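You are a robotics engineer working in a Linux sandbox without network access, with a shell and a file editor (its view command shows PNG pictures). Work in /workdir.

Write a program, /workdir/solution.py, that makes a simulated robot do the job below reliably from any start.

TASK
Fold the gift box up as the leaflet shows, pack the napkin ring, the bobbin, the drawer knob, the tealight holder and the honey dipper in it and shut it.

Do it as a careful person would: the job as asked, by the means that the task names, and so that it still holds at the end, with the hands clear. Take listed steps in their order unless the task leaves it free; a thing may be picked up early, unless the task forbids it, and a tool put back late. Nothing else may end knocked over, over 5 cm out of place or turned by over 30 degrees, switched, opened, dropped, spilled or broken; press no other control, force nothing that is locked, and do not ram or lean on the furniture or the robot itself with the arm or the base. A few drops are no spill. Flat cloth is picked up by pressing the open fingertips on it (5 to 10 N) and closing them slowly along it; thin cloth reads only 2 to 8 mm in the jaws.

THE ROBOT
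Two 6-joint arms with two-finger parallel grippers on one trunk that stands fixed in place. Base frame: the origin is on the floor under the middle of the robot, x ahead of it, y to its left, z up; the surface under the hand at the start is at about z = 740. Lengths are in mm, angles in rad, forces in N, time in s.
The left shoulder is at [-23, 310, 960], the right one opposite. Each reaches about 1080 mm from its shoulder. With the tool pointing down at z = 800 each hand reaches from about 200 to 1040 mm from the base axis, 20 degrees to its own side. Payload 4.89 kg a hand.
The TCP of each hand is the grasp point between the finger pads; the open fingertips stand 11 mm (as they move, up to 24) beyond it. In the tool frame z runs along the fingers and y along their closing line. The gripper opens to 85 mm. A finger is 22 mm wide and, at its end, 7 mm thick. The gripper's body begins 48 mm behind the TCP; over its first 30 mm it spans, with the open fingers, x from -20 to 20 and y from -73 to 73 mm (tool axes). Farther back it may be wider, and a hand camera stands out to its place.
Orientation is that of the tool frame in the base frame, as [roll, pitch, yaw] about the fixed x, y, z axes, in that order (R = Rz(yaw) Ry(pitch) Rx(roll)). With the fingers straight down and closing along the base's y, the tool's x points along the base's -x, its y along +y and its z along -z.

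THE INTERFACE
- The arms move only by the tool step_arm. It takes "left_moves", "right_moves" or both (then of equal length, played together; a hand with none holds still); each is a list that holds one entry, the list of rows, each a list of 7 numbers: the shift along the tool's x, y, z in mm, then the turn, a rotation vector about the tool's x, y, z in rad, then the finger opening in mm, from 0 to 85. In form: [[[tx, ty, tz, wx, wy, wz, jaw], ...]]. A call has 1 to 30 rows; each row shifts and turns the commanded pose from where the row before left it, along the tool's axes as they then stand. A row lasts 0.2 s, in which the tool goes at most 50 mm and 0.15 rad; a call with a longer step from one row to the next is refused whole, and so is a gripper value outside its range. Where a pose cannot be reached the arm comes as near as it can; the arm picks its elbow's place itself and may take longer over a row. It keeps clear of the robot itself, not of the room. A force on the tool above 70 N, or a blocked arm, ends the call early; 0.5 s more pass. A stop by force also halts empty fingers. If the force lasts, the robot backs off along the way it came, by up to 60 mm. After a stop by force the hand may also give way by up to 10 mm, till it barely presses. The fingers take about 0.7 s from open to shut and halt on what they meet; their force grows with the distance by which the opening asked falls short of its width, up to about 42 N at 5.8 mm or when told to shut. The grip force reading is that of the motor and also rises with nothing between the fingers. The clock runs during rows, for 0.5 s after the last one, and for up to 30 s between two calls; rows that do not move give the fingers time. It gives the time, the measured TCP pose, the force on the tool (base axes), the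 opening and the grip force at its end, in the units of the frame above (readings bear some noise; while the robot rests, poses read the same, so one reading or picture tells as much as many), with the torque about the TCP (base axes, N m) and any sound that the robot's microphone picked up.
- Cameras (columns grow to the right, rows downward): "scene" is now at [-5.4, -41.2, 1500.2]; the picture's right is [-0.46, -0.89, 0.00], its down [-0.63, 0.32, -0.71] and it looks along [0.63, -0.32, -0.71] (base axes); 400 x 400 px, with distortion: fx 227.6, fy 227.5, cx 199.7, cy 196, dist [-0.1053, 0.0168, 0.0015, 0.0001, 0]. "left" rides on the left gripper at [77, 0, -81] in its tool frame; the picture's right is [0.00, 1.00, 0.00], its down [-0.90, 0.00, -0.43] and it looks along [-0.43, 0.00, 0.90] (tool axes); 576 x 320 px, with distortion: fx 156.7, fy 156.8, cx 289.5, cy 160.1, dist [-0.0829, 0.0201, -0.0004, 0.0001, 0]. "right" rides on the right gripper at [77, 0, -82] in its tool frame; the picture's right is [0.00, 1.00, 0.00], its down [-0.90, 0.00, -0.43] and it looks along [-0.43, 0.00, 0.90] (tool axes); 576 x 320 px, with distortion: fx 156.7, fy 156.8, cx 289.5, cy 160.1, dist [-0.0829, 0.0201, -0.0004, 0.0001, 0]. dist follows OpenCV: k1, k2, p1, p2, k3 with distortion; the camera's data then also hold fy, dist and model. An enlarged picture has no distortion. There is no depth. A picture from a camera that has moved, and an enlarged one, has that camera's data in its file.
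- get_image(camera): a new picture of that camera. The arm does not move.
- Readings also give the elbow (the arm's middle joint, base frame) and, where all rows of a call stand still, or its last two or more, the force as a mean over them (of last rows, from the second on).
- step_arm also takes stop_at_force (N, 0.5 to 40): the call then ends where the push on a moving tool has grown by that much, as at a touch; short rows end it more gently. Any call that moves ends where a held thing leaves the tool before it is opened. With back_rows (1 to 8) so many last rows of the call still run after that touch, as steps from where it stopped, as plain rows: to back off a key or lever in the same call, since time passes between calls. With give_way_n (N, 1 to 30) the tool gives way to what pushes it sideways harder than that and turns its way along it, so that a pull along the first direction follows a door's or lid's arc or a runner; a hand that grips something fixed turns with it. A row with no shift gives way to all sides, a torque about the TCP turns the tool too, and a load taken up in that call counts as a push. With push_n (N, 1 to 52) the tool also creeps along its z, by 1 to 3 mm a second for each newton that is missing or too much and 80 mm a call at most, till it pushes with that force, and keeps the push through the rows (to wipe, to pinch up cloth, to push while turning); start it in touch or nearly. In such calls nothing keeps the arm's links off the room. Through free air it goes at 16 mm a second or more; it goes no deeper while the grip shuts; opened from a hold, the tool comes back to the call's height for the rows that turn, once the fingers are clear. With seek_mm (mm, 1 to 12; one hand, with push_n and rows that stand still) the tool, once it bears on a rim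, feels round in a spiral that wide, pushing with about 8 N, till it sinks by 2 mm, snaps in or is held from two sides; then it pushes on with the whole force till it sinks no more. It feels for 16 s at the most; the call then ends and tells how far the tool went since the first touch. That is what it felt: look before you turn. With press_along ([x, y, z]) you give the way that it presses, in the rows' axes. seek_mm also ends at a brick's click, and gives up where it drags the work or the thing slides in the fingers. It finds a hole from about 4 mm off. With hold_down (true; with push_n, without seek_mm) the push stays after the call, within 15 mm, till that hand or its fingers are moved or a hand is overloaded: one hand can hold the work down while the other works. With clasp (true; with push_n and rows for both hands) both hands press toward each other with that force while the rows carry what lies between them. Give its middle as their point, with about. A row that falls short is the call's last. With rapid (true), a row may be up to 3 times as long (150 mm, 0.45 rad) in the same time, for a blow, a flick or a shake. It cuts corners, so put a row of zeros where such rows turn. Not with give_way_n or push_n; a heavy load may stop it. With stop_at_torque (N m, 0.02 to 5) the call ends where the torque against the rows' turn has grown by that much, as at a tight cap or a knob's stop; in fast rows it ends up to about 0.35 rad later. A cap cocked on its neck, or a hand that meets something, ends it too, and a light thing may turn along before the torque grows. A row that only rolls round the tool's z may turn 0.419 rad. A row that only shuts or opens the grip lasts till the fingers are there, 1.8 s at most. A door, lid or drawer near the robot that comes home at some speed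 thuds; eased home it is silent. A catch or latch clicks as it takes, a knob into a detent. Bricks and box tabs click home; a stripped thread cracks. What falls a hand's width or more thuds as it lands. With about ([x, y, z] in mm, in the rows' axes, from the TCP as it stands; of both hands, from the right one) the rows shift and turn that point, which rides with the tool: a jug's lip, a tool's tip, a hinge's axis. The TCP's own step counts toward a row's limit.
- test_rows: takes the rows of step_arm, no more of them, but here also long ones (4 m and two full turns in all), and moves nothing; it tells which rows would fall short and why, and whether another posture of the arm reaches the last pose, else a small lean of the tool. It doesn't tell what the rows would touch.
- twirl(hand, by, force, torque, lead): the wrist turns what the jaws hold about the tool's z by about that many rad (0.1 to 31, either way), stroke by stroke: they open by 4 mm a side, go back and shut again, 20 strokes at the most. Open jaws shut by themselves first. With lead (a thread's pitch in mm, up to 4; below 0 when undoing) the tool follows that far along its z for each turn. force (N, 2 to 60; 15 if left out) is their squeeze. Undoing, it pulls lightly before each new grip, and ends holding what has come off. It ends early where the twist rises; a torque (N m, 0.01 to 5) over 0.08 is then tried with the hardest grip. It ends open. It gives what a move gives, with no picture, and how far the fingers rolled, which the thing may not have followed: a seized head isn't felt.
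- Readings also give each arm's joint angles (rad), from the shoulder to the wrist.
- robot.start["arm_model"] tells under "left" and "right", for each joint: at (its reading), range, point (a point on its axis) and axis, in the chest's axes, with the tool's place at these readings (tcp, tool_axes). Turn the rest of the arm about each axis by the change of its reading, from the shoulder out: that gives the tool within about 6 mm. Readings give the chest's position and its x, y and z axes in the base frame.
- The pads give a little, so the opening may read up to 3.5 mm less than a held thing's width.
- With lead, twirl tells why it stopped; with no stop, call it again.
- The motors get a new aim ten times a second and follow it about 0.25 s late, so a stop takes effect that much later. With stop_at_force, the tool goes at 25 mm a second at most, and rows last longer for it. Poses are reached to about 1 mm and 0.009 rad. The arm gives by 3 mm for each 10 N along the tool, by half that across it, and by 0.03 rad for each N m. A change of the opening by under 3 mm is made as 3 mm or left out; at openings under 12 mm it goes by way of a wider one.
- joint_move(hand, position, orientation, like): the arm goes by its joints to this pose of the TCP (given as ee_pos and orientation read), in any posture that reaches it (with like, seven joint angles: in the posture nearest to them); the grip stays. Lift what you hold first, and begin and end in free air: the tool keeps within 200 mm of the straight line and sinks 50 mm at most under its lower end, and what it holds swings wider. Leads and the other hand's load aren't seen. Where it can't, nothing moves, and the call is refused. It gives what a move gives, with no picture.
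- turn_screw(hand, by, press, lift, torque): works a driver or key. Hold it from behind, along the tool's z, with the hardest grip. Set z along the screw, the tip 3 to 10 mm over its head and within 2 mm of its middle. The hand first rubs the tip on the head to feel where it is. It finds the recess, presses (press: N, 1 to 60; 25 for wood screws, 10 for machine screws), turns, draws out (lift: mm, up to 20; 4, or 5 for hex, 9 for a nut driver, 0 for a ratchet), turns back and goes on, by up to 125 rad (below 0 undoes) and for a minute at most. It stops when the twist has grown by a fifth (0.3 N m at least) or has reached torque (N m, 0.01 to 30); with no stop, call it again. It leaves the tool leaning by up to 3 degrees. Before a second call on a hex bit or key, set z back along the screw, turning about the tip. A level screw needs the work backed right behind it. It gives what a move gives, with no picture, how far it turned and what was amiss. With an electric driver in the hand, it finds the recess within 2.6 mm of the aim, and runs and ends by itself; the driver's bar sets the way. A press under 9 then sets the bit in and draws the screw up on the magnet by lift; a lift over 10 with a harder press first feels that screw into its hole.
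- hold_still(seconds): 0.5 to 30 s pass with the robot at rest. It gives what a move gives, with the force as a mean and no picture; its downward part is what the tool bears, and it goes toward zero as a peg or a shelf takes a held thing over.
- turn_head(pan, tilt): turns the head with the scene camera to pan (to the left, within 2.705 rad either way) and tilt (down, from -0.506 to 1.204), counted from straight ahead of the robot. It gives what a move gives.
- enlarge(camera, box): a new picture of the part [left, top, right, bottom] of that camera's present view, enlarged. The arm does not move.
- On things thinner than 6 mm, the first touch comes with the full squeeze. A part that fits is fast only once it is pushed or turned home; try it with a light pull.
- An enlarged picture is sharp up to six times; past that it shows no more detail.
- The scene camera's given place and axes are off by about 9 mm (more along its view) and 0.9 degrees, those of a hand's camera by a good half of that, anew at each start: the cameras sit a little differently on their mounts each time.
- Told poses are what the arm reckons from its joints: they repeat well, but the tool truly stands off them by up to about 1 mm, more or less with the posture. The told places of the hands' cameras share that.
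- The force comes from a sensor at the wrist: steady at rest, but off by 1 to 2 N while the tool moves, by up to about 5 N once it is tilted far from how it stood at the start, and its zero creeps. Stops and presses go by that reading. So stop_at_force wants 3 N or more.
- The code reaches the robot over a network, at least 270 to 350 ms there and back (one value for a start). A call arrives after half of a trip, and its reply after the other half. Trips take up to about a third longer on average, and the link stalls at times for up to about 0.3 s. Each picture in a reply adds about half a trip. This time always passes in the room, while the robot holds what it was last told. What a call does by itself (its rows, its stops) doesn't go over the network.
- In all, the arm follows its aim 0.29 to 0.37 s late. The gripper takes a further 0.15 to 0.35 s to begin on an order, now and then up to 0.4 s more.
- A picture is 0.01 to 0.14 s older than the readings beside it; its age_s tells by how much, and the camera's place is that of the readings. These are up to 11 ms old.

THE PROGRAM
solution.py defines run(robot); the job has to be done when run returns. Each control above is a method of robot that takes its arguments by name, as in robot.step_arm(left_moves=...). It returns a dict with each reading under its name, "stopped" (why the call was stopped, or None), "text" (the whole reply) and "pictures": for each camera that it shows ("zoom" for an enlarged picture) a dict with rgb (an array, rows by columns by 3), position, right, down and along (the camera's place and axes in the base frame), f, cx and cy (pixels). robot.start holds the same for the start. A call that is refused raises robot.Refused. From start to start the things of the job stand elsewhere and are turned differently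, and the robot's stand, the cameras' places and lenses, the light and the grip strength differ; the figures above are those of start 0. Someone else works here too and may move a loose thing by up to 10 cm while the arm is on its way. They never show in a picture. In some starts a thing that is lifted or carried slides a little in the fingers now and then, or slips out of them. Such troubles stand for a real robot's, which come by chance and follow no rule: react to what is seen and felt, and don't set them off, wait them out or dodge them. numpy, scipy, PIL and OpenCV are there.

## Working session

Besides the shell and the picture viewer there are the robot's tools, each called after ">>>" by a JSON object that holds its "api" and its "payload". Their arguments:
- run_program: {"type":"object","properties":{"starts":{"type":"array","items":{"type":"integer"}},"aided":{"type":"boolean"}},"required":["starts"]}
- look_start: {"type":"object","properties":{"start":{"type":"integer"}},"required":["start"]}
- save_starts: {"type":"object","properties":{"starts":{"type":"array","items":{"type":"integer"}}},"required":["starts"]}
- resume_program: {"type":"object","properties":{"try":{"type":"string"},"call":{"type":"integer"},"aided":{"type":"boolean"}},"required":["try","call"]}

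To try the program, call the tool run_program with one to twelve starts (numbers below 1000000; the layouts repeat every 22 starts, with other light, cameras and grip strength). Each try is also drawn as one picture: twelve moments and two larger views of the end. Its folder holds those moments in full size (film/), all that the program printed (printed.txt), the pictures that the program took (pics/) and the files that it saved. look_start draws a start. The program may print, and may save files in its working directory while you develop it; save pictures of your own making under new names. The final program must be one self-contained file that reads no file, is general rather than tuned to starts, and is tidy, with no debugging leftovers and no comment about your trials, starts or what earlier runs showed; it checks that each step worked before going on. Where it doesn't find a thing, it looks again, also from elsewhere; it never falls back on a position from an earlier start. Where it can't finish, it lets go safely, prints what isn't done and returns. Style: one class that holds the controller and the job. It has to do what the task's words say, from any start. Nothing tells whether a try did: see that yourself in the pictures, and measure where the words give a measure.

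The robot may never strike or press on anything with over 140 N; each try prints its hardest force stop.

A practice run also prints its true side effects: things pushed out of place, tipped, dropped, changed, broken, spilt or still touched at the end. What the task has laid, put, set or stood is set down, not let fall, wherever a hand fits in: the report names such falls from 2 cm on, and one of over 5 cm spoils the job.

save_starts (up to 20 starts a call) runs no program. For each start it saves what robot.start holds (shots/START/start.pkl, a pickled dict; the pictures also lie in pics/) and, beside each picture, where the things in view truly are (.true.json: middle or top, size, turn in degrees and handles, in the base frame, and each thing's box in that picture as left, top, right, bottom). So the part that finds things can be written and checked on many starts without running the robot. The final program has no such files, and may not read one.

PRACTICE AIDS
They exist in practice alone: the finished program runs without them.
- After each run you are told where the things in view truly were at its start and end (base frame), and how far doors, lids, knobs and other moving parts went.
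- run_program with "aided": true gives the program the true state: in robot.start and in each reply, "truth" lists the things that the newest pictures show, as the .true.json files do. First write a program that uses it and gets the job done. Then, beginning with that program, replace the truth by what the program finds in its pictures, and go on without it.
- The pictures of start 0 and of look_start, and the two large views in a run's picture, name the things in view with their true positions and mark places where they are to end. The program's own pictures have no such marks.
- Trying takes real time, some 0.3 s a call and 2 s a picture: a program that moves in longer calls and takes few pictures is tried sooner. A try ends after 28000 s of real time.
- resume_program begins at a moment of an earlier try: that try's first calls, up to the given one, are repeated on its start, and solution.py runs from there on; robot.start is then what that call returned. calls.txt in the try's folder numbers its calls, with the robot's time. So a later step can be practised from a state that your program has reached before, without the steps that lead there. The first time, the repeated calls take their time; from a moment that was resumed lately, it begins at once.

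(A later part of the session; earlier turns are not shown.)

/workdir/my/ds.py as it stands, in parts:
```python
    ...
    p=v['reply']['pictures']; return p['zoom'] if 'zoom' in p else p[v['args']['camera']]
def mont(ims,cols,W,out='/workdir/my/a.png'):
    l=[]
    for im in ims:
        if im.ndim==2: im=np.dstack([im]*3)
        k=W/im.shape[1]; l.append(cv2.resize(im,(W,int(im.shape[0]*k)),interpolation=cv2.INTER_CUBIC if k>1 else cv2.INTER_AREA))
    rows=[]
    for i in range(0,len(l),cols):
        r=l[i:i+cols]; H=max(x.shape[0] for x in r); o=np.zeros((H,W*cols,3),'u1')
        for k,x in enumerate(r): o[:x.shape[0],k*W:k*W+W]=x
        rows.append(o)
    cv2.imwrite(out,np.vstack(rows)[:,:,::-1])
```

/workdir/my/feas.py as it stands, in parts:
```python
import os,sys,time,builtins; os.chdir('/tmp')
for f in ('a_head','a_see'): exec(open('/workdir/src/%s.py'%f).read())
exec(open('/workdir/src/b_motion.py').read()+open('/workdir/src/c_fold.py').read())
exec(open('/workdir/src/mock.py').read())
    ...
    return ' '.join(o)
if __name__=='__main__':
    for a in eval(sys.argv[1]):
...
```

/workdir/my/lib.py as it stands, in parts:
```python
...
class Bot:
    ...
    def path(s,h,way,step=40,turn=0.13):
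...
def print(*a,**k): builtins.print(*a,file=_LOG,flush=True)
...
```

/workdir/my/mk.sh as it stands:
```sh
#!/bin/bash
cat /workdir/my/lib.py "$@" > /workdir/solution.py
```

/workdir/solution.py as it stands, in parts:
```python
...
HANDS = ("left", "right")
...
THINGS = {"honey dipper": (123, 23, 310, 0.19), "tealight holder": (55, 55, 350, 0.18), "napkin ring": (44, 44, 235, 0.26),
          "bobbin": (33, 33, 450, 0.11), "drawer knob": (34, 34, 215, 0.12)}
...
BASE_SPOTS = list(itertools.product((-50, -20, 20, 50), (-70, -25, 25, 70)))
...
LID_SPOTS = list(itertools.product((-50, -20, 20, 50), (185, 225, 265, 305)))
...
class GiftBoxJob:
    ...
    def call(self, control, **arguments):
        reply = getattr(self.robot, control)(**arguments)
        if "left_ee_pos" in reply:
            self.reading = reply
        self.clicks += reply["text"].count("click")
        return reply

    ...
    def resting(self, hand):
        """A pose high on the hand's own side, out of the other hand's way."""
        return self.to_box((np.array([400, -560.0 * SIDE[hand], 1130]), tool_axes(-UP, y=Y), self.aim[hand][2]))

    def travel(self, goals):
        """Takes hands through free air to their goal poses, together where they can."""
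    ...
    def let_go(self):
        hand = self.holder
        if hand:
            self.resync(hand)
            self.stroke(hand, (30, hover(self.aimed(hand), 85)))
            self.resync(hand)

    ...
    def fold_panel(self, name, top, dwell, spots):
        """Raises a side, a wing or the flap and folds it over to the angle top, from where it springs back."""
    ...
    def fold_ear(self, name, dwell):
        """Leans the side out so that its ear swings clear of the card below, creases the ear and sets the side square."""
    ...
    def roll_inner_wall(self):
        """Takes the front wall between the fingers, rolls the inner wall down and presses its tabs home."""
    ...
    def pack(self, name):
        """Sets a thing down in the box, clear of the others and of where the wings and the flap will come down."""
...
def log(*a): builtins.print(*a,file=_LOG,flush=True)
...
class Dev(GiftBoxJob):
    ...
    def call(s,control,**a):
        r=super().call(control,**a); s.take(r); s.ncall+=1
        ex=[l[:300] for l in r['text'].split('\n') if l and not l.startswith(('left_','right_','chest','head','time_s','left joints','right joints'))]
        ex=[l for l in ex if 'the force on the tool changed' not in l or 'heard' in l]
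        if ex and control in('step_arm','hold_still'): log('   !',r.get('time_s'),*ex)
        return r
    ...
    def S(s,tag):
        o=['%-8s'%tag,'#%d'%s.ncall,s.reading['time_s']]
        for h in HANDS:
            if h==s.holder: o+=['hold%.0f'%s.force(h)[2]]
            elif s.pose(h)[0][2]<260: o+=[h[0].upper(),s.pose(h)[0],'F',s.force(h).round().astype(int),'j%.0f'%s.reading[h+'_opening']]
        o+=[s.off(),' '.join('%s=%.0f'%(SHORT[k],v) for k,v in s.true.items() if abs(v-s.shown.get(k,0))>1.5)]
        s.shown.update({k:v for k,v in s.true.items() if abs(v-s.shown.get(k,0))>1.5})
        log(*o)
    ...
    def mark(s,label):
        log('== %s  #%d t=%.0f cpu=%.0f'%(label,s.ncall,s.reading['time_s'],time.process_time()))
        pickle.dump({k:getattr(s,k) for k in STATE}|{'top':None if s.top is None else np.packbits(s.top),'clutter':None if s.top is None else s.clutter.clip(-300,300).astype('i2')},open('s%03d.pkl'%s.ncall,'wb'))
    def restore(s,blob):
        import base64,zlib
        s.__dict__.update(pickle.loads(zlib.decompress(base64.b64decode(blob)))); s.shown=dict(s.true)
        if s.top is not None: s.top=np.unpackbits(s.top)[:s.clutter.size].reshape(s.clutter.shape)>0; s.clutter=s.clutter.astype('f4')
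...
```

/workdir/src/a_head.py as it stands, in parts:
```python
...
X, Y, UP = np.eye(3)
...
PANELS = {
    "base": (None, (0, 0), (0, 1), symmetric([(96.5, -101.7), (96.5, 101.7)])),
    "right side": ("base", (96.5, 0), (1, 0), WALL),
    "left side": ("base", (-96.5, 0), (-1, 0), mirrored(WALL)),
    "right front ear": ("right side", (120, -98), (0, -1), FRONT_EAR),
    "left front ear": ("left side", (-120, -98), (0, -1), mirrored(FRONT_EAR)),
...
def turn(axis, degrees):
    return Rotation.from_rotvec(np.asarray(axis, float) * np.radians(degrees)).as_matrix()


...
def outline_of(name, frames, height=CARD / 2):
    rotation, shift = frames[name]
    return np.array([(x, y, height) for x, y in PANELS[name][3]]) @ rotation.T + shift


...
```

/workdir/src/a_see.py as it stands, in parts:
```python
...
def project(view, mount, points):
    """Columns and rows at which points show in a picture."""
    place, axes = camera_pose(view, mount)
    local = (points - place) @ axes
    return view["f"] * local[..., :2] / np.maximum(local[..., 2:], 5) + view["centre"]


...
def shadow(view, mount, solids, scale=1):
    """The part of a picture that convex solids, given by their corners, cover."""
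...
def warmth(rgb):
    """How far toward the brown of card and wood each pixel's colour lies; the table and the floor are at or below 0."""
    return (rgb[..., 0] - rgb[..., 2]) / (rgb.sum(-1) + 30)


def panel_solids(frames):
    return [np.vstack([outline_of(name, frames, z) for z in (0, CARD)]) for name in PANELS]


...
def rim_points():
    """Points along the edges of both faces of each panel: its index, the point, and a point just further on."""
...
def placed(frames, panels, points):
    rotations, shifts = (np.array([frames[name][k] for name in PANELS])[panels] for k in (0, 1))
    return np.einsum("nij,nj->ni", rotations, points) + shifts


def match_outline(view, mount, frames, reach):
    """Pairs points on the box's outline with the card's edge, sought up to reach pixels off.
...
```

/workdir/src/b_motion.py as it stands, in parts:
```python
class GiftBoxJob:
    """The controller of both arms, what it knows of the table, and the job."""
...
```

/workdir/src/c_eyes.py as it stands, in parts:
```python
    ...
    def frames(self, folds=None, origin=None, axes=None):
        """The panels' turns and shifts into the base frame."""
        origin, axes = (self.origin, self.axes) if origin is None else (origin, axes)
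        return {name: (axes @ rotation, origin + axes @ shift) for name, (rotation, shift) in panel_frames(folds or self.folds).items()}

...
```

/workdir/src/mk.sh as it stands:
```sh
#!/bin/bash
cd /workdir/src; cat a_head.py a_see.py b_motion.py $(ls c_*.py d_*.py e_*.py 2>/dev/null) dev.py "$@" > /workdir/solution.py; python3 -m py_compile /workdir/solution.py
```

```bash
cd /workdir/src; cat d_move.py; cat dev.py; cat x25.py; cat mock.py
```

```text
    # ----- moving the things and the blank -----

    def thing(self, name):
        """A thing's centre and heading in the box's frame."""
        centre, heading = self.things[name]
        return (centre - self.origin) @ self.axes, heading - heading_of(self.axes[:, 0])

    def grips(self, name, floor):
        """Tool axes for taking a thing, with how far the TCP then is from its centre and what the lean costs."""
        length, width = THINGS[name][:2]
        grips = []
        for heading, tilt, way in itertools.product(range(0, 360, 20), (0, 15, 25, 35, 45), (1, -1)):
            axes = leaning(heading, tilt, 90 - 90 * way)
            if length > width:
                axes = tool_axes(axes[:, 2], x=way * level(self.thing(name)[1]))
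            if abs(axes[2, 1]) < 0.35 and (tilt or (heading == 0 if length > width else way > 0)):
                tip = floor + 2.5 + 11 * abs(axes[2, 0]) + (width / 2 + 12) * abs(axes[2, 1])
                aim = floor + (10 if length > width else 15)
                offset = (aim - 13) * UP + axes[:, 2] * ((tip - aim) / axes[2, 2] - TIP)
                grips.append((axes, offset, tilt / 6 + 15 * abs(axes[2, 1])))
        return grips

    def plan_carry(self, name, places):
        """A hand with the poses in which it takes a thing and sets it down at one of the places (centre, headings, cost)."""
        centre, heading = self.thing(name)
        width, obstacles = THINGS[name][1], self.obstacles(without=name)
        floor = CARD * (sample(distance_from(footprint(self.folds, self.origin, self.axes)), cell_of(self.things[name][0][None, None]))[0, 0] < 30)
        grips = self.grips(name, floor)
        takes = [(centre + offset, axes, min(85, width + 24)) for axes, offset, _ in grips]
        choices = [(min(room, 12) - grips[k][2] - 0.5 * effort, hand, k)
                   for hand in HANDS for k, _, room, effort in self.workable(hand, [[hover(pose, 85), pose] for pose in takes], obstacles)]
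        for _, hand, k in sorted(choices, reverse=True)[:25]:
            axes, offset, _ = grips[k]
            options = [(place, turn(UP, angle - heading), cost) for place, angles, cost in places for angle in angles]
            sets = [(place - floor * UP + rotation @ offset, rotation @ axes, width + 7) for place, rotation, _ in options]
            start = self.joints(hand, [takes[k]])[0]
            found = [(min(room, 10) - options[j][2] - 0.7 * np.abs(self.joints(hand, [sets[j]])[0] - start).max(), j)
                     for j, _, room, _ in self.workable(hand, [[hover(pose, 85), pose] for pose in sets], obstacles)]
            if found:
                j = max(found)[1]
                return hand, takes[k], sets[j], heading_of(options[j][1] @ level(heading)), options[j][0]
        raise Trouble(f"no hand can take the {name} to its place")

    def carry(self, name, places):
        """Takes a thing and sets it down at one of the places; returns whether it got there."""
        self.let_go()
        for _ in range(5):
            hand, take, put, heading, place = self.plan_carry(name, places())
            self.travel({hand: hover(take, 85), OTHER[hand]: self.resting(OTHER[hand])})
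            moved = self.refind(name, [self.look(hand)])
            self.S('refind %s %.1f %s' % (name, moved, self.note))
            if moved < 4:
                break
            if moved == np.inf:
                self.find_things([name])
        else:
            return False
        shut = (*take[:2], 0)
        if self.stroke(hand, (30, hover(take, 32))) or self.stroke(hand, (5, take), stop_at_force=6):
            self.stroke(hand, (20, hover(take, 85)))
            return False
        self.stroke(hand, (5, shut, shut), (8, shifted(shut, 16 * UP)), (25, hover(shut, 85)))
        width = self.reading[hand + "_opening"]
        self.S('lifted')
        del self.things[name]
        try:
            if width > 5:
                self.travel({hand: hover((*put[:2], 0), 85)})
        finally:
            held = self.reading[hand + "_opening"] > 5
            self.things[name] = self.origin + self.axes @ place, heading + heading_of(self.axes[:, 0])
        if held:
            self.stroke(hand, (20, shifted((*put[:2], 0), 14 * UP)))
            self.stroke(hand, (3, shifted((*put[:2], 0), -4 * UP)), stop_at_force=3)
            self.S('down')
            held = self.reading[hand + "_opening"] > 5
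            here = (*self.pose(hand)[:2], min(85, self.reading[hand + "_opening"] + 12))
            self.stroke(hand, (5, here, here, here), (10, shifted(here, 30 * UP)), (30, hover(here, 85)), (30, (*hover(here, 85)[:2], 85)))
        if not held or self.refind(name, [self.look(hand)]) == np.inf:
            self.find_things([name])
        self.S('set %s' % (self.thing(name),))
        return np.linalg.norm(self.thing(name)[0] - place) < 25

    def gap_to_others(self, name, centre, heading):
        """How far a thing at this place in the box's frame would stay from the other things."""
        ends, radius = capsule_of(name, centre, heading)
        others = [capsule_of(other, *self.thing(other)) for other in self.things if other != name]
        return gaps(ends[None], np.array([radius]), np.array([c[0] for c in others]), np.array([c[1] for c in others]))

    def least_of(self, field, name, centre, heading):
        """The least value of a map of distances under a thing at this place in the box's frame."""
        ends, radius = capsule_of(name, centre, heading)
        return sample(field, cell_of(np.linspace(*ends, 3) @ self.axes.T + self.origin)[None]).min() - radius

    def clear_zone(self, zone):
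        """Moves the things that lie in or near a zone of the table to free places out of it."""
        apart, inland = distance_from(zone), distance_from(~self.top)

        def places(name):
            centre, heading = self.thing(name)
            found = []
            for dx, dy in sorted(itertools.product(range(-400, 401, 25), repeat=2), key=np.linalg.norm):
                place = centre + [dx, dy, 0]
                angles = [a for a in heading + np.arange(0, 360, 45) if self.least_of(apart, name, place, a) > 52
                          and self.least_of(inland, name, place, a) > 25 and self.gap_to_others(name, place, a) > 30]
                if angles:
                    found.append((place, angles, np.hypot(dx, dy) / 40))
                if len(found) == 25:
                    break
            return found
        for _ in range(10):
            gap, name = min((self.least_of(apart, name, *self.thing(name)), name) for name in self.things)
            if gap > 38:
                return
            self.carry(name, functools.partial(places, name))
        raise Trouble("the things could not be moved off the blank")

    def blank_moves(self):
        """Drags and swings that bring the blank square to the table's edge, with its left panels over it.

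        Each is its kind, a shift or a turn about a pivot, and the blank's places on the way.
        """
        normal, offset = self.edge
        along = np.cross(UP, normal)
        middle = (shoulder("left") + shoulder("right")) @ along / 2
        origin, axes, moves = self.origin, self.axes, []

        def allowed(places):
            overlap = [(footprint({}, *place) * (self.clutter < 12)).sum() for place in places]
            return max(overlap) <= overlap[0] + 15 and (places[-1][0] + 75 * places[-1][1][:, 1]) @ normal - offset > 58
        for _ in range(8):
            front, rear = ((origin + y * axes[:, 1]) @ normal - offset - 88 for y in (-100, 286))
            slide = np.clip(origin @ along, middle - 185, middle - 115) - origin @ along
            square = abs(front - rear) < 16
            inward = -(front + rear) / 2 if square else -min(front, rear)
            options = [("drag", shift, [(origin + k * shift, axes) for k in (0, 0.3, 0.6, 1)])
                       for shift in (inward * normal + slide * along, inward * normal, slide * along, inward * normal / 2)
                       if abs(shift @ normal) > (7 if square else 20) or abs(shift @ along) > 15]
            if not square:
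                pivot, skew = (286 if front > rear else -100), wrapped(heading_of(normal) - heading_of(axes[:, 0]))
                for angle in np.clip(skew, -24, 24) * np.array([1, 0.5]):
                    turned = [turn(UP, k * angle) @ axes for k in (0, 0.3, 0.6, 1)]
                    options.append(("swing", (pivot, angle), [(origin + pivot * (axes - new)[:, 1], new) for new in turned]))
            move = next((option for option in options if allowed(option[2])), None)
            if move is None:
                break
            moves.append(move)
            origin, axes = move[2][-1]
        return moves

    def work_alone(self, ways, costs=None):
        """Takes a hand to the start of one of the ways; returns the hand and that way, or nothing if the box has moved."""
        hand, index = self.choose(ways, costs, obstacles=self.obstacles())
        self.travel({hand: ways[index][0], OTHER[hand]: self.resting(OTHER[hand])})
        return (hand, ways[index]) if self.locate() < 12 else (None, None)

    def drag_blank(self, shift):
        """Presses a finger on the base and drags the blank; the finger slides on by about a quarter."""
        shift = shift @ self.axes * min(1, 260 / np.linalg.norm(shift))
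        angles = list(itertools.product(range(0, 360, 30), (0, 20, 35), (0, 180)))
        ways = [[touching(k * shift + z * UP, leaning(*a)) for k, z in ((-0.12, 80), (-0.12, 5), (1.12, 5), (1.12, 80))] for a in angles]
        hand, way = self.work_alone(ways, [a[1] / 6 for a in angles])
        if hand:
            self.stroke(hand, (30, shifted(way[1], 10 * UP)), (8, way[1]))
            self.press(hand, 12)
            along = [float(v) for v in -UP @ self.aim[hand][1]]
            self.stroke(hand, (10, shifted(self.aimed(hand), way[2][0] - way[1][0])), push_n=12, press_along=along)
            self.resync(hand)
            self.stroke(hand, (25, hover(self.aimed(hand), 80)))
            self.origin = self.origin + self.axes @ shift

    def swing_blank(self, pivot, angle):
        """Pushes one end of the blank sideways by its edge, so that it turns about a point near the other end."""
        edge, centre = np.array([142.7, -120, 0] if pivot > 0 else [132.2, 300, 0]), pivot * Y

        def at(axes, turned, gap, height):
            rotation = turn(UP, turned)
            place, axes, _ = touching(centre + rotation @ (edge + gap * X - centre), rotation @ axes, -rotation[:, 0])
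            return hover((place - 20 * UP, axes, 0), height)
        turns = [turn(X, lean) @ tool_axes(-UP, x=way * X) for lean in (0, 20, -20) for way in (1, -1)]
        ways = [[at(axes, 0, 12, 80), at(axes, 0, 12, 4), at(axes, angle, 0, 4), at(axes, angle, 10, 80)] for axes in turns]
        hand, way = self.work_alone(ways, [20 * abs(axes[1, 2]) for axes in turns])
        if hand:
            axes = way[0][1]
            self.stroke(hand, (30, at(axes, 0, 12, 14)), (8, way[1]))
            self.stroke(hand, (1.5, at(axes, 0, 12, -6)), stop_at_force=3)
            floor = self.pose(hand)[0][2] - at(axes, 0, 12, 0)[0][2] + 0.4
            self.stroke(hand, (8, at(axes, 0, 10, floor), *[at(axes, a, 0, floor) for a in np.linspace(0, angle, 6)], at(axes, angle, 8, 6)), (30, way[3]))
            self.origin, self.axes = self.origin + self.axes @ (centre - turn(UP, angle) @ centre), turn(UP, angle) @ self.axes

    def place_blank(self):
        """Clears the things out of the way and brings the blank to where both hands can work on it."""
        for _ in range(10):
            moves = self.blank_moves()
            self.S('moves %s' % [m[:2] for m in moves])
            places = [(self.origin, self.axes)] + [place for move in moves for place in move[2]]
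            self.clear_zone(np.max([footprint({}, *place) for place in places], 0))
            if not moves:
                return
            kind, amount, _ = moves[0]
            self.drag_blank(amount) if kind == "drag" else self.swing_blank(*amount)
            self.locate(afresh=True)

    def is_packed(self, name, centre, heading, margin=0):
        ends, radius = capsule_of(name, centre, heading)
        return (np.abs(ends[:, :2] - [0, 4]) + radius + margin < [85, 84]).all()

    def pack(self, name):
        """Sets a thing down in the box, clear of the others and of where the wings and the flap will come down."""
        def places():
            found = []
            for dx, dy in sorted(itertools.product(range(-120, 121, 12), repeat=2), key=np.linalg.norm):
                place = np.array([SLOTS[name][0] + dx, SLOTS[name][1] + dy, CARD + 13])
                angles = [a for a in range(0, 360, 30) if self.is_packed(name, place, a, 8) and self.gap_to_others(name, place, a) > 5]
                if angles:
                    found.append((place, angles, np.hypot(dx, dy) / 3))
            return found[:40]
        for _ in range(5):
            if self.is_packed(name, *self.thing(name)):
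                return
            self.carry(name, places)
        raise Trouble(f"the {name} is not in the box")
import builtins, pickle, time, traceback, os
np.set_printoptions(precision=1,suppress=True,linewidth=220,legacy='1.25')
_LOG=open('log.txt','w')
def log(*a): builtins.print(*a,file=_LOG,flush=True)
SHORT={n:''.join(w[0] for w in n.split()).upper() if ' ' in n else n for n in PANELS}
SHORT.update({'lid flap':'flap','right lid wing':'RW','left lid wing':'LW'})
PIV={'left side':(-96.5,0),'right side':(96.5,0),'back wall':(0,101.7),'front wall':(0,-101.7),'lid':(0,149.6),'lid flap':(0,342.6),'left lid wing':(-92,246.5),'right lid wing':(92,246.5),'wall top':(0,-149.5),'inner wall':(0,-156.2)}
STATE=('origin','axes','folds','aim','holder','spot','mounts','edge','top','clutter','things','clicks','true')
class Dev(GiftBoxJob):
    ncall=0; note=0; nview=0
    def __init__(s,robot):
        s.truth={}; s.true={}; s.tp=None; s.shown={}; super().__init__(robot); s.take(robot.start)
    def take(s,r):
        T={t['name']:t for t in r.get('truth') or []}; s.truth.update(T)
        for t in T.values():
            if 'now' in t: s.true[t['name'][9:]]=t['now']
        if 'gift box' in T:
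            g=T['gift box']; F=panel_frames(s.true); P=[(0,0)]; Q=[g['centre'][:2]]
            for n,p in PIV.items():
                if 'gift box '+n in T: R,t=F[n]; P.append((R@[*p,1.5]+t)[:2]); Q.append(T['gift box '+n]['pivot'][:2])
            P=np.array(P,float);Q=np.array(Q,float); a=g['yaw']
            if len(P)>=4:
                p=P-P.mean(0);q=Q-Q.mean(0); a=np.degrees(np.arctan2((p[:,0]*q[:,1]-p[:,1]*q[:,0]).sum(),(p*q).sum()))
            B=turn(UP,a); s.tp=np.r_[Q.mean(0)-B[:2,:2]@P.mean(0),740],a,g['tilt']
    def call(s,control,**a):
        r=super().call(control,**a); s.take(r); s.ncall+=1
        ex=[l[:300] for l in r['text'].split('\n') if l and not l.startswith(('left_','right_','chest','head','time_s','left joints','right joints'))]
        ex=[l for l in ex if 'the force on the tool changed' not in l or 'heard' in l]
        if ex and control in('step_arm','hold_still'): log('   !',r.get('time_s'),*ex)
        return r
    def look(s,camera):
        v=super().look(camera); v['id']=s.ncall
        pickle.dump({'view':{**v,'rgb':v['rgb'].round().astype('u1'),'clear':np.packbits(v['clear'])},'true':dict(s.true),'tp':s.tp,'truth':dict(s.truth),**{k:getattr(s,k) for k in ('origin','axes','folds','mounts','things')}},open('v%03d.pkl'%s.ncall,'wb'))
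        return v
    def off(s):
        return 'd%s %.1f'%(((s.tp[0]-s.origin)@s.axes)[:2],wrapped(s.tp[1]-heading_of(s.axes[:,0])))+(' tilt%d'%s.tp[2] if s.tp[2] else '') if s.tp else ''
    def S(s,tag):
        o=['%-8s'%tag,'#%d'%s.ncall,s.reading['time_s']]
        for h in HANDS:
            if h==s.holder: o+=['hold%.0f'%s.force(h)[2]]
            elif s.pose(h)[0][2]<260: o+=[h[0].upper(),s.pose(h)[0],'F',s.force(h).round().astype(int),'j%.0f'%s.reading[h+'_opening']]
        o+=[s.off(),' '.join('%s=%.0f'%(SHORT[k],v) for k,v in s.true.items() if abs(v-s.shown.get(k,0))>1.5)]
        s.shown.update({k:v for k,v in s.true.items() if abs(v-s.shown.get(k,0))>1.5})
        log(*o)
    def fit_box(s,views,loose=(),calibrate=False):
        ok=super().fit_box(views,loose,calibrate)
        log('   fit',[v['id'] for v in views],'ok' if ok else 'FAILED',*s.note[:2],s.off(),*['%s %.0f(%.0f)+-%.1f'%(SHORT[n],s.folds[n],s.true.get(n,-999),d) for n,d in zip(loose,s.note[2])],'|',*['%s %.0f(%.0f)'%(SHORT[n],s.folds[n],v) for n,v in s.true.items() if abs(v-s.folds[n])>4 and n not in loose])
        return ok
    def plan(s,*a,**k):
        t=time.process_time(); r=super().plan(*a,**k)
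        d='keep'
        if r[2]:
            z=r[2][1][:,2]; d='spot %s az %.0f tilt %.0f'%(contact(r[2])[:2],heading_of(-z)%360,np.degrees(np.arccos(-z[2])))
        log('plan',r[0],r[1],d,'room %.0f'%s.note,'cpu %.1f'%(time.process_time()-t)); return r
    def find_things(s,names,views=()):
        super().find_things(names,views); log('   found',*[(n[:6],(s.things[n][0]-s.truth[n]['centre'])[:2]) for n in names if n in s.truth])
    def mark(s,label):
        log('== %s  #%d t=%.0f cpu=%.0f'%(label,s.ncall,s.reading['time_s'],time.process_time()))
        pickle.dump({k:getattr(s,k) for k in STATE}|{'top':None if s.top is None else np.packbits(s.top),'clutter':None if s.top is None else s.clutter.clip(-300,300).astype('i2')},open('s%03d.pkl'%s.ncall,'wb'))
    def restore(s,blob):
        import base64,zlib
        s.__dict__.update(pickle.loads(zlib.decompress(base64.b64decode(blob)))); s.shown=dict(s.true)
        if s.top is not None: s.top=np.unpackbits(s.top)[:s.clutter.size].reshape(s.clutter.shape)>0; s.clutter=s.clutter.astype('f4')
def run(robot):
    s=Dev(robot)
    try:
        s.mark('survey'); s.survey(); log(s.edge,s.origin,s.mounts)
        s.mark('place'); s.place_blank(); s.mark('placed'); log('depth',[-s.overhang(y*Y) for y in (0,250)])
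    except Exception: log(traceback.format_exc())
class Mock:
    """Kinematic stand-in for the robot."""
    class Refused(Exception): pass
    def __init__(s,poses=None):
        D=tool_axes(-UP,y=Y)
        s.p=poses or {'left':[np.array([470.,0,1010]),D,85.],'right':[np.array([534.,-582,1018]),D,85.]}
        s.t=0; s.F={h:np.zeros(3) for h in HANDS}; s.start=s.rep(); s.calls=0; s.worst=99
    def rep(s,stopped=None):
        r=dict(time_s=round(s.t,1),stopped=stopped,text='',pictures={},truth=[])
        for h in HANDS:
            r[h+'_ee_pos']=list(s.p[h][0]); r[h+'_orientation']=list(Rotation.from_matrix(s.p[h][1]).as_euler('xyz')); r[h+'_opening']=s.p[h][2]; r[h+'_wrist_force']=list(s.F[h]); r[h+'_finger_force']=0
        return r
    def step_arm(s,left_moves=None,right_moves=None,rapid=False,push_n=None,stop_at_force=None,**k):
        s.calls+=1; n=0
        for h,m in(('left',left_moves),('right',right_moves)):
            if not m: continue
            n=len(m[0]); assert 1<=n<=30
            s.F[h]=UP*(push_n or 0)
            for r in m[0]:
                assert np.linalg.norm(r[:3])<=(150 if rapid else 50) and np.linalg.norm(r[3:6])<=(.45 if rapid else .15),(r,rapid)
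                assert 0<=r[6]<=85
                p,R,_=s.p[h]; s.p[h]=[p+R@r[:3],R@Rotation.from_rotvec(r[3:6]).as_matrix(),r[6]]
                q=joints_for(h,[s.p[h]])[0]
                assert np.all(q>JOINT_LOW)&np.all(q<JOINT_HIGH),(h,q,s.p[h][0])
                if stop_at_force and s.p[h][0][2]<740+TIP: s.t+=2; return s.rep('the force on the tool changed')
        s.t+=n*.2+.9; return s.rep()
    def get_image(s,camera): s.t+=.4; return s.rep()
    enlarge=None
```

```bash
cd /workdir/src; cat > x26.py <<'EOF'
def steps(s):
    yield 'survey', s.survey
    yield 'place', s.place_blank
    for n in ('right side','left side'): yield n, lambda: s.fold_panel(n,176,10,BASE_SPOTS)
    for n in ('right front ear','left front ear','right back ear','left back ear'): yield n, lambda: s.fold_ear(n,2)
    yield 'front', s.raise_front_wall
    yield 'roll', lambda: log('clicks',s.roll_inner_wall())
    yield 'RW', lambda: s.fold_panel('right lid wing',180,1,LID_SPOTS)
    yield 'flap', lambda: s.fold_panel('lid flap',135,0,LID_SPOTS)
    yield 'LW', lambda: s.fold_panel('left lid wing',180,1,LID_SPOTS)
    yield 'raise', s.raise_lid
    for n in THINGS: yield n, lambda: s.pack(n)
    yield 'shut', s.shut_lid
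def run(robot):
    s=Dev(robot); go=FROM is None
    if FROM: s.restore(BLOB)
    try:
        for label,f in steps(s):
            go=go or label==FROM
            if go: s.mark(label); f()
            if label==UNTIL: break
        s.mark('end'); s.let_go(); s.travel({h:s.resting(h) for h in HANDS}); s.call('get_image',camera='scene'); s.shown={}; s.S('final')
    except Exception: log(traceback.format_exc())
EOF
cat > go.sh <<'EOF'
#!/bin/bash
# go.sh xfile [run label] [until]: builds solution.py; with run+label it resumes from that mark
cd /workdir/src
python3 - "$@" <<'PY'
import sys,re,zlib,base64
a=sys.argv[1:]+[None]*4
x,run,label,until=a[:4]
o='FROM=None;UNTIL=%r\n'%(until or None)
if run and run!='-':
    m=[l for l in open('/workdir/runs/%s/log.txt'%run) if l.startswith('== %s  '%label)][-1]
    n=int(re.search(r'#(\d+)',m)[1])
    o='FROM=%r;UNTIL=%r\nBLOB=%r\n'%(label,until or None,base64.b64encode(zlib.compress(open('/workdir/runs/%s/s%03d.pkl'%(run,n),'rb').read())))
    print('resume',run,'call',n)
open('/tmp/opt.py','w').write(o)
PY
./mk.sh /tmp/opt.py $1
EOF
chmod +x go.sh; ./go.sh x26.py; head -5 ../runs/062_start4/calls.txt; tail -3 ../runs/062_start4/calls.txt
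```

```text
1 0.2 s enlarge
2 0.7 s enlarge
3 1.1 s enlarge
4 5.1 s step_arm
5 5.5 s enlarge
63 111.4 s step_arm
64 113.4 s step_arm
65 113.7 s enlarge
```

```bash
cd /workdir/src; python3 - <<'EOF'
s=open('go.sh').read()
s=s.replace("o='FROM=%r;UNTIL=%r\\nBLOB=%r\\n'%(label,until or None,","o='FROM=%r;UNTIL=%r;NCALL=%d\\nBLOB=%r\\n'%(label,until or None,n,")
open('go.sh','w').write(s)
s=open('x26.py').read()
s=s.replace("""    s=Dev(robot); go=FROM is None
    if FROM: s.restore(BLOB)
""","""    extra='left_ee_pos' not in robot.start
    if extra: robot.start=robot.hold_still(seconds=0.5)
    s=Dev(robot); go=FROM is None
    if FROM: s.restore(BLOB); s.ncall=NCALL+extra
""")
open('x26.py','w').write(s)
EOF
./go.sh x26.py
```

```text
(no output)
```

>>> {"api": "run_program", "payload": {"starts": [4,16], "aided": true}}

```text
start 4: the program ran to its end; ended at 284 s after 131 calls; force stops 0; side effects: none; picture: runs/063_start4/film.png
truly, at the start (base frame, mm): gift box middle [618.0, -180.0, 741.0], turned 22.0 degrees; napkin ring middle [668.0, -522.0, 751.0], turned -101.0 degrees; gift box inside top [617.0, -178.0, 743.0], turned 22.0 degrees; bobbin middle [820.0, -599.0, 752.0], turned 119.0 degrees; drawer knob middle [853.0, -504.0, 752.0], turned -8.0 degrees; tealight holder middle [693.0, -419.0, 751.0], turned -27.0 degrees; honey dipper middle [586.0, -500.0, 751.0], turned 117.0 degrees; gift box left back ear middle [459.0, -108.0, 741.0], turned to 0.0 degrees (shut 90.0, open 0.0); gift box left lid wing middle [421.0, 10.0, 741.0], turned to 0.0 degrees (shut 90.0, open 0.0); gift box back wall middle [571.0, -63.0, 741.0], turned to -0.0 degrees (shut 90.0, open 0.0); gift box lid middle [526.0, 49.0, 741.0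], turned to 0.0 degrees (shut 90.0, open 0.0); gift box left side middle [506.0, -225.0, 741.0], turned to 0.0 degrees (shut 90.0, open 0.0); gift box right back ear middle [683.0, -18.0, 741.0], turned to 0.0 degrees (shut 90.0, open 0.0); gift box right lid wing middle [627.0, 93.0, 741.0], turned to 0.0 degrees (shut 90.0, open 0.0); gift box lid flap middle [482.0, 156.0, 741.0], turned to 0.0 degrees (shut 90.0, open 0.0); gift box right side middle [729.0, -135.0, 741.0], turned to 0.0 degrees (shut 90.0, open 0.0)
truly, at the end (base frame, mm): gift box middle [571.0, -189.0, 741.0], turned -3.0 degrees; napkin ring middle [668.0, -522.0, 751.0], turned -101.0 degrees; gift box inside top [571.0, -188.0, 743.0], turned -3.0 degrees; bobbin middle [820.0, -599.0, 752.0], turned 119.0 degrees; drawer knob middle [853.0, -504.0, 752.0], turned -8.0 degrees; tealight holder middle [744.0, -479.0, 751.0], turned -27.0 degrees; honey dipper middle [595.0, -523.0, 751.0], turned 117.0 degrees; gift box right back ear middle [689.0, -78.0, 767.0], turned to -45.0 degrees (shut 90.0, open 0.0); gift box right side middle [664.0, -194.0, 766.0], turned to 95.9 degrees (shut 90.0, open 0.0); gift box back wall middle [577.0, -64.0, 742.0], turned to 0.1 degrees (shut 90.0, open 0.0); gift box left back ear middle [465.0, -65.0, 767.0], turned to -40.5 degrees (shut 90.0, open 0.0); gift box left side middle [476.0, -184.0, 766.0], turned to 94.6 degrees (shut 90.0, open 0.0); gift box right front ear middle [679.0, -314.0, 768.0], turned to -45.0 degrees (shut 90.0, open 0.0); gift box lid middle [583.0, 57.0, 742.0], turned to -0.1 degrees (shut 90.0, open 0.0); gift box right lid wing middle [694.0, 54.0, 742.0], turned to 0.0 degrees (shut 90.0, open 0.0); gift box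 front wall middle [564.0, -315.0, 742.0], turned to 0.0 degrees (shut 90.0, open 0.0)
truly, parts that move: gift box left back ear turns from 90 (shut) to 0 (open) degrees: 0 at the start, -72.2 to 0 on the way, -40.5 at the end; gift box left lid wing turns from 90 (shut) to 0 (open) degrees: 0 at the start, 0 to 0 on the way, 0 at the end; gift box back wall turns from 90 (shut) to 0 (open) degrees: -0 at the start, -0 to 0.1 on the way, 0.1 at the end; gift box lid turns from 90 (shut) to 0 (open) degrees: 0 at the start, -0.1 to 0 on the way, -0.1 at the end; gift box left side turns from 90 (shut) to 0 (open) degrees: 0 at the start, 0 to 158.8 on the way, 94.6 at the end; gift box right back ear turns from 90 (shut) to 0 (open) degrees: 0 at the start, -78.9 to 0 on the way, -45 at the end; gift box right lid wing turns from 90 (shut) to 0 (open) degrees: 0 at the start, 0 to 0 on the way, 0 at the end; gift box lid flap turns from 90 (shut) to 0 (open) degrees: 0 at the start, 0 to 0 on the way, 0 at the end

start 16: the program ran to its end; ended at 156 s after 77 calls; force stops 0; side effects: none; picture: runs/063_start16/film.png
truly, at the start (base frame, mm): gift box middle [746.0, 207.0, 741.0], turned 53.0 degrees; napkin ring middle [1022.0, 186.0, 751.0], turned 85.0 degrees; gift box inside top [744.0, 208.0, 743.0], turned 53.0 degrees; bobbin middle [881.0, 124.0, 755.0], turned 32.0 degrees; drawer knob middle [991.0, 92.0, 752.0], turned -140.0 degrees; tealight holder middle [1112.0, 269.0, 751.0], turned -147.0 degrees; honey dipper middle [843.0, 25.0, 752.0], turned -35.0 degrees; gift box lid middle [548.0, 354.0, 741.0], turned to 0.0 degrees (shut 90.0, open 0.0); gift box right lid wing middle [612.0, 445.0, 741.0], turned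 to 0.0 degrees (shut 90.0, open 0.0); gift box back wall middle [645.0, 282.0, 741.0], turned to -0.0 degrees (shut 90.0, open 0.0); gift box right back ear middle [717.0, 378.0, 741.0], turned to 0.0 degrees (shut 90.0, open 0.0); gift box left lid wing middle [479.0, 267.0, 741.0], turned to 0.0 degrees (shut 90.0, open 0.0); gift box lid flap middle [455.0, 423.0, 741.0], turned to 0.0 degrees (shut 90.0, open 0.0); gift box left back ear middle [573.0, 185.0, 741.0], turned to 0.0 degrees (shut 90.0, open 0.0); gift box right side middle [818.0, 304.0, 741.0], turned to 0.0 degrees (shut 90.0, open 0.0); gift box left side middle [674.0, 110.0, 741.0], turned to 0.0 degrees (shut 90.0, open 0.0)
truly, at the end (base frame, mm): gift box middle [600.0, 263.0, 742.0], turned 45.0 degrees; napkin ring middle [1022.0, 186.0, 751.0], turned 85.0 degrees; gift box inside top [598.0, 264.0, 743.0], turned 45.0 degrees; bobbin middle [868.0, -54.0, 752.0], turned 74.0 degrees; drawer knob middle [991.0, 92.0, 752.0], turned -140.0 degrees; tealight holder middle [1112.0, 269.0, 751.0], turned -147.0 degrees; honey dipper middle [961.0, 311.0, 751.0], turned -36.0 degrees; gift box back wall middle [510.0, 352.0, 742.0], turned to -0.0 degrees (shut 90.0, open 0.0); gift box right back ear middle [596.0, 437.0, 742.0], turned to 0.0 degrees (shut 90.0, open 0.0); gift box right side middle [685.0, 349.0, 742.0], turned to -0.0 degrees (shut 90.0, open 0.0); gift box left back ear middle [426.0, 266.0, 742.0], turned to 0.0 degrees (shut 90.0, open 0.0); gift box lid middle [425.0, 437.0, 742.0], turned to 0.0 degrees (shut 90.0, open 0.0); gift box left side middle [515.0, 177.0, 742.0], turned to 0.0 degrees (shut 90.0, open 0.0); gift box right lid wing middle [501.0, 518.0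, 742.0], turned to 0.0 degrees (shut 90.0, open 0.0); gift box front wall middle [689.0, 175.0, 742.0], turned to -0.0 degrees (shut 90.0, open 0.0); gift box right front ear middle [775.0, 259.0, 742.0], turned to 0.0 degrees (shut 90.0, open 0.0)
truly, parts that move: gift box lid turns from 90 (shut) to 0 (open) degrees: 0 at the start, 0 to 0 on the way, 0 at the end; gift box right lid wing turns from 90 (shut) to 0 (open) degrees: 0 at the start, 0 to 0 on the way, 0 at the end; gift box back wall turns from 90 (shut) to 0 (open) degrees: -0 at the start, -0 to -0 on the way, -0 at the end; gift box right back ear turns from 90 (shut) to 0 (open) degrees: 0 at the start, 0 to 0 on the way, 0 at the end; gift box left lid wing turns from 90 (shut) to 0 (open) degrees: 0 at the start, 0 to 0 on the way, 0 at the end; gift box lid flap turns from 90 (shut) to 0 (open) degrees: 0 at the start, 0 to 0 on the way, 0 at the end; gift box left back ear turns from 90 (shut) to 0 (open) degrees: 0 at the start, 0 to 0 on the way, 0 at the end; gift box right side turns from 90 (shut) to 0 (open) degrees: 0 at the start, 0 to 0 on the way, -0 at the end
```

```bash
cd /workdir; for s in 4 16; do echo "== $s"; sed -n '/== right side/,$p' runs/063_start$s/log.txt | cut -c1-240; done
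```

```text
== 4
== right side  #65 t=114 cpu=7
plan right 1 spot [-20.  70.] az 80 tilt 35 room 28 cpu 4.1
   fit [67, 68] FAILED [(120, 273), (108, 173)] [0.2 0.2 0.1] d[-0.4  0.1] 0.1 |
   fit [70] ok [(444, 514)] [0.3 0.5 0.1] d[-0.5 -0.2] 0.1 |
plan right 1 spot [-20.  70.] az 80 tilt 35 room 28 cpu 4.4
   fit [72, 73] ok [(134, 265), (103, 173)] [0.2 0.2 0.1] d[-0.8  1.4] -0.4 |
floor -0.6 #77 145.2 hold40 R [163.7  -0.5  25.9] F [0 0 2] j0 d[-0.3  0.8] -0.6 
push     #79 148.6 hold41 R [153.   -1.2  27. ] F [22 -2  0] j0 d[-1.4  0.5] -1.0 
t45      #80 150.7 hold41 R [140.6  -1.1  58.5] F [18 -4  8] j0 d[-2.1  0. ] -1.3 RS=42
rest     #81 152.8 hold40 R [159.1   0.   26.3] F [ 1 -1  0] j0 d[-2.1  0. ] -1.3 RS=18
top      #82 158.6 hold41 R [74.3  1.5 44.5] F [26  3 26] j0 d[-2.  -0.1] -1.3 RBE=-44 RS=152 RFE=-44
back     #84 172.2 hold40 R [128.9   0.4 114. ] F [ 1 -1  0] j0 d[-2.8 -0.5] -1.7 RS=96
   fit [86] FAILED [(118, 156)] [0.7 1.3 0.3] d[-2.5 -0.5] -1.6 RS 2(96)+-1.1 | RBE 1(-45) RFE -1(-45)
   fit [88] FAILED [(129, 143)] [1.3 1.5 0.4] d[-2.3 -0.6] -1.7 RS -23(96)+-1.5 | RBE 1(-45) RFE -1(-45)
   fit [90] FAILED [(185, 237)] [0.6 1.6 0.1] d[-2.2 -0.8] -1.9 RS 7(96)+-1.0 | RBE 1(-45) RFE -1(-45)
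   fit [93] ok [(323, 530)] [0.5 0.6 0.1] d[-0.2 -0.3] 0.1 | RBE 1(-45) RS 7(96) RFE -1(-45)
== left side  #93 t=188 cpu=16
plan left 25 spot [ 20. -70.] az 0 tilt 35 room 33 cpu 8.2
   fit [95, 96] ok [(383, 483), (148, 194)] [0.2 0.4 0. ] d[-0.6 -0.5] 0.0 | RBE 1(-45) RS 7(96) RFE -1(-45)
top      #99 211.8 L [-70.1  34.7  42.9] F [-20   5  22] j0 hold24 d[8.4 0.2] -3.1 LBE=-28 LS=148 LFE=-28
back     #101 226.6 L [-141.    35.2  116.2] F [-2 -2  0] j0 hold26 d[8.4 0.2] -3.1 LBE=-40 LS=95 LFE=-40
   fit [103] FAILED [(99, 142)] [2.1 2.6 0.4] d[8.4 0.2] -3.1 LS 107(95)+-2.5 | LBE -0(-40) RBE 1(-45) RS 7(96) RFE -1(-45) LFE 0(-40)
   ! 232.6 left hand out of reach, approached as far as the arm can: row 3 (row 3: the arm would meet the other arm; short by 12.0 mm and 0.07 rad)
   fit [106] FAILED [(113, 152)] [1.8 2.6 0.3] d[8.4 0.2] -3.1 LS 107(95)+-2.2 | LBE -0(-40) RBE 1(-45) RS 7(96) RFE -1(-45) LFE 0(-40)
   fit [108] FAILED [(103, 166)] [1.1 1.  0.3] d[8.4 0.2] -3.1 LS 107(95)+-1.3 | LBE -0(-40) RBE 1(-45) RS 7(96) RFE -1(-45) LFE 0(-40)
   fit [111] ok [(293, 498)] [0.4 0.7 0.1] d[-0.  -0.4] 0.1 | LBE 0(-40) LS 109(95) RBE 1(-45) RS 7(96) RFE -1(-45) LFE 0(-40)
== right front ear  #111 t=243 cpu=25
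plan right 0 spot [ 0. 70.] az 80 tilt 35 room 35 cpu 0.7
   fit [113, 114] FAILED [(74, 192), (46, 166)] [0.4 0.6 0.1] d[ 0.2 -0.4] 0.2 | LBE 0(-40) LS 109(95) RBE 1(-45) RS 7(96) RFE -1(-45) LFE 0(-40)
   fit [116] ok [(305, 528)] [0.4 0.7 0.1] d[-0.5 -0.2] 0.1 | LBE 0(-40) LS 110(95) RBE 1(-45) RS 7(96) RFE -1(-45) LFE 1(-40)
plan right 0 spot [ 0. 70.] az 80 tilt 35 room 35 cpu 0.7
   fit [118, 119] FAILED [(76, 198), (41, 168)] [0.4 0.5 0.1] d[-0.4 -0.2] 0.1 | LBE 0(-40) LS 110(95) RBE 1(-45) RS 7(96) RFE -1(-45) LFE 1(-40)
   fit [121] ok [(319, 534)] [0.4 0.6 0.1] d[-0.1 -0.6] 0.1 | LBE 0(-40) LS 111(95) RBE 1(-45) RS 7(96) RFE -1(-45) LFE 1(-40)
plan right 0 spot [ 0. 70.] az 80 tilt 35 room 35 cpu 0.7
   fit [123, 124] FAILED [(79, 205), (48, 168)] [0.4 0.5 0.1] d[ 0.  -0.5] 0.1 | LBE 0(-40) LS 111(95) RBE 1(-45) RS 7(96) RFE -1(-45) LFE 1(-40)
   fit [126] ok [(323, 538)] [0.4 0.6 0.1] d[-0.1 -0.5] 0.1 | LBE 0(-40) LS 112(95) RBE 1(-45) RS 7(96) RFE -1(-45) LFE 1(-40)
plan right 0 spot [ 0. 70.] az 80 tilt 35 room 35 cpu 0.7
   fit [128, 129] FAILED [(74, 210), (48, 166)] [0.4 0.7 0.1] d[ 0.1 -0.5] 0.1 | LBE 0(-40) LS 112(95) RBE 1(-45) RS 7(96) RFE -1(-45) LFE 1(-40)
   fit [131] ok [(328, 524)] [0.4 0.6 0.1] d[-0.5 -0.3] 0.1 | LBE 1(-40) LS 113(95) RBE 1(-45) RS 7(96) RFE -1(-45) LFE 1(-40)
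Traceback (most recent call last):
  File "solution.py", line 1552, in run
    if go: s.mark(label); f()
                          ~^^
  File "solution.py", line 1535, in <lambda>
    for n in ('right front ear','left front ear','right back ear','left back ear'): yield n, lambda: s.fold_ear(n,2)
                                                                                                     ~~~~~~~~~~^^^^^
  File "solution.py", line 1090, in fold_ear
    hand, way = self.set_up(poses, (1, -1), spots, 25, [{name: 90}, {name: 140}])
                ~~~~~~~~~~~^^^^^^^^^^^^^^^^^^^^^^^^^^^^^^^^^^^^^^^^^^^^^^^^^^^^^^
  File "solution.py", line 801, in set_up
    raise Trouble("the box does not stay in its place")
<run_path>.Trouble: the box does not stay in its place

== 16
== right side  #57 t=106 cpu=7
plan left 3 spot [-50. -70.] az 220 tilt 35 room 25 cpu 2.2
   fit [59, 60] FAILED [(30, 167), (400, 433)] [0.2 0.2 0.1] d[0.9 0.5] -0.1 |
   fit [62] ok [(505, 519)] [0.4 0.4 0.1] d[0.8 0.6] 0.1 |
plan left 3 spot [-50. -70.] az 220 tilt 35 room 25 cpu 2.3
   fit [64, 65] FAILED [(22, 166), (400, 434)] [0.2 0.2 0.1] d[1.  0.6] -0.1 |
   fit [67] ok [(508, 521)] [0.4 0.4 0.1] d[0.9 0.2] 0.1 |
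plan left 3 spot [-50. -70.] az 220 tilt 35 room 25 cpu 2.1
   fit [69, 70] FAILED [(23, 164), (399, 434)] [0.2 0.2 0.1] d[1.  0.1] -0.1 |
   fit [72] ok [(513, 524)] [0.4 0.4 0.1] d[0.5 0.3] 0.1 |
plan left 3 spot [-50. -70.] az 220 tilt 35 room 25 cpu 2.4
   fit [74, 75] FAILED [(29, 167), (403, 432)] [0.2 0.2 0.1] d[0.6 0.2] -0.1 |
   fit [77] ok [(506, 520)] [0.4 0.4 0.1] d[0.8 0.1] 0.1 |
Traceback (most recent call last):
  File "solution.py", line 1552, in run
    if go: s.mark(label); f()
                          ~^^
  File "solution.py", line 1534, in <lambda>
    for n in ('right side','left side'): yield n, lambda: s.fold_panel(n,176,10,BASE_SPOTS)
                                                          ~~~~~~~~~~~~^^^^^^^^^^^^^^^^^^^^^
  File "solution.py", line 1059, in fold_panel
    hand, (crease, axes) = self.set_up(from_above, options, spots, min(50, 1.8 * push), sweeps)
                           ~~~~~~~~~~~^^^^^^^^^^^^^^^^^^^^^^^^^^^^^^^^^^^^^^^^^^^^^^^^^^^^^^^^^
  File "solution.py", line 801, in set_up
    raise Trouble("the box does not stay in its place")
<run_path>.Trouble: the box does not stay in its place
```

```bash
cd /workdir; cat > my/vv.py <<'EOF'
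import sys,pickle,numpy as np,cv2
G={}
exec(''.join(open('/workdir/src/'+f).read() for f in ('a_head.py','a_see.py','b_motion.py','c_eyes.py')),G)
globals().update(G)
def load(run,n):
    d=pickle.load(open('/workdir/runs/%s/v%03d.pkl'%(run,n),'rb')); v=d['view']
    v['rgb']=v['rgb'].astype('f4'); h,w=v['rgb'].shape[:2]; v['clear']=np.unpackbits(v['clear'])[:h*w].reshape(h,w)
    return d,v
def job(d,true=False):
    s=GiftBoxJob.__new__(GiftBoxJob)
    for k in ('origin','axes','folds','mounts','things'): setattr(s,k,d[k].copy())
    s.S=lambda *a:None
    if true:
        s.folds.update(d['true'])
        if true>1: s.origin=np.r_[d['tp'][0][:2],s.origin[2]]; s.axes=turn(UP,d['tp'][1])
    return s
def draw(v,s,lines=True,reach=6,mask=True):
    im=v['rgb'].copy()
    if mask: im[v['clear']==0]*=0.6
    im=np.ascontiguousarray(im.clip(0,255).astype('u1')[...,::-1]); m=s.mounts[v['camera']]; F=s.frames()
    if lines:
        k,n,e,c=match_outline(v,m,F,reach); pn,pt,_=rim_points(); px=project(v,m,placed(F,pn[k],pt[k]))
        for name in PANELS: cv2.polylines(im,[np.round(project(v,m,outline_of(name,F))).clip(-3000,3000).astype('i4')],True,(255,160,0),1)
        for a,b in zip(px,e): cv2.circle(im,tuple(np.round(b).astype(int)),1,(0,255,0) if np.linalg.norm(a-b)<1.5 else (0,0,255),-1)
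    return im
def mont(ims,cols=2,out='/workdir/my/a.png',scale=1):
    h=max(i.shape[0] for i in ims); w=max(i.shape[1] for i in ims)
    ims=[cv2.copyMakeBorder(i,0,h-i.shape[0],0,w-i.shape[1],0) for i in ims]; ims+=[ims[0]*0]*(-len(ims)%cols)
    im=np.vstack([np.hstack(ims[i:i+cols]) for i in range(0,len(ims),cols)])
    cv2.imwrite(out,cv2.resize(im,None,fx=scale,fy=scale,interpolation=cv2.INTER_AREA))
if __name__=='__main__':
    ims=[]; mode=sys.argv[1]; run=None
    for a in sys.argv[2:]:
        if '_' in a: run=a; continue
        d,v=load(run,int(a)); im=draw(v,job(d,mode.count('t')),'r' not in mode); cv2.putText(im,'%s %s'%(a,v['camera']),(4,14),0,.5,(0,255,255)); ims.append(im)
    mont(ims,2 if len(ims)<5 else 3,scale=1 if len(ims)<5 else .8)
EOF
python3 my/vv.py t 063_start4 67 68 86 88 103 063_start16 59
```

```text
(no output)
```

View /workdir/my/a.png

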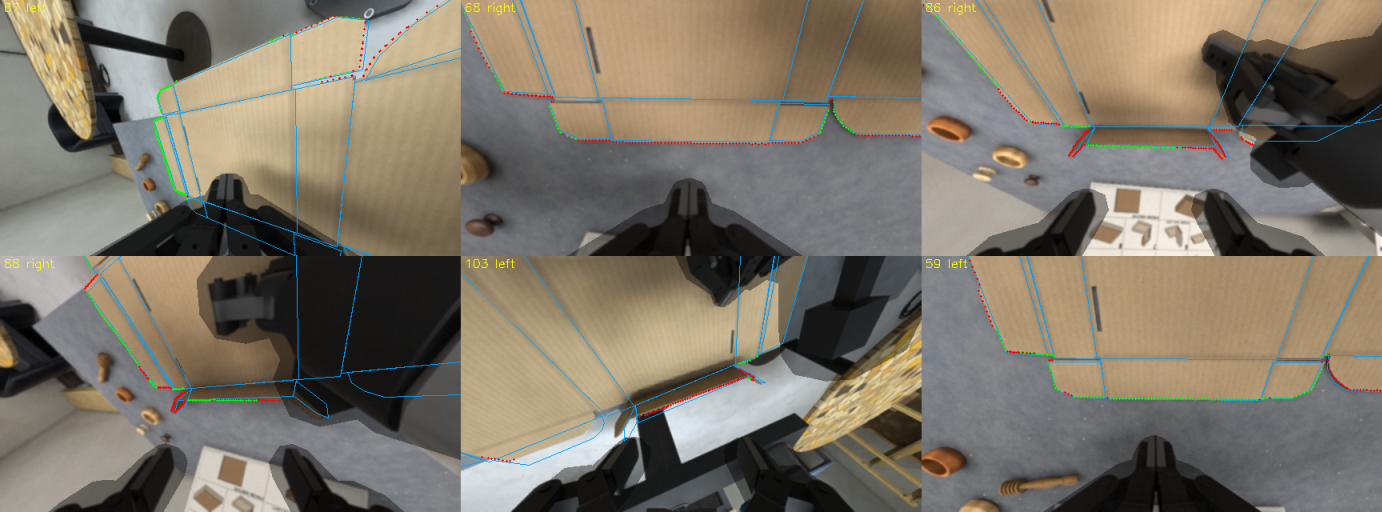

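```bash
cd /workdir; cat > my/t1.py <<'EOF'
import sys; sys.path.insert(0,'/workdir/my')
from vv import *
np.set_printoptions(precision=2,suppress=True,linewidth=200)
d,v=load('063_start4',86); s=job(d); name='right side'; print(s.folds[name],(v['place']-s.origin)@s.axes, v['axes'][:,2]@s.axes, v['f'], v['rgb'].shape)
card = np.clip((warmth(v["rgb"]) - 0.06) * 30, -1, 1) * v["clear"] * (v["rgb"].sum(-1) > 110)
for a in range(-5,150,15): print(a,(shadow(v, s.mounts[v["camera"]], panel_solids(s.frames({**s.folds, name: a}))) * card).sum(),end='; ')
mont([(card*127+127).astype('u1'),(warmth(v['rgb'])*600+100).clip(0,255).astype('u1')])
EOF
python3 my/t1.py; python3 my/vv.py r 063_start4 93 111 116; cp my/a.png my/b.png; python3 my/t1.py >/dev/null
```

```text
96.80000000000001 [-83.3    0.68 197.83] [ 0.83  0.   -0.56] 182.1 (320, 576, 3)
-5 59943.945; 10 60010.395; 25 59128.652; 40 58578.098; 55 58300.812; 70 58479.812; 85 59131.465; 100 59684.633; 115 58579.688; 130 57572.254; 145 57378.887; 
```

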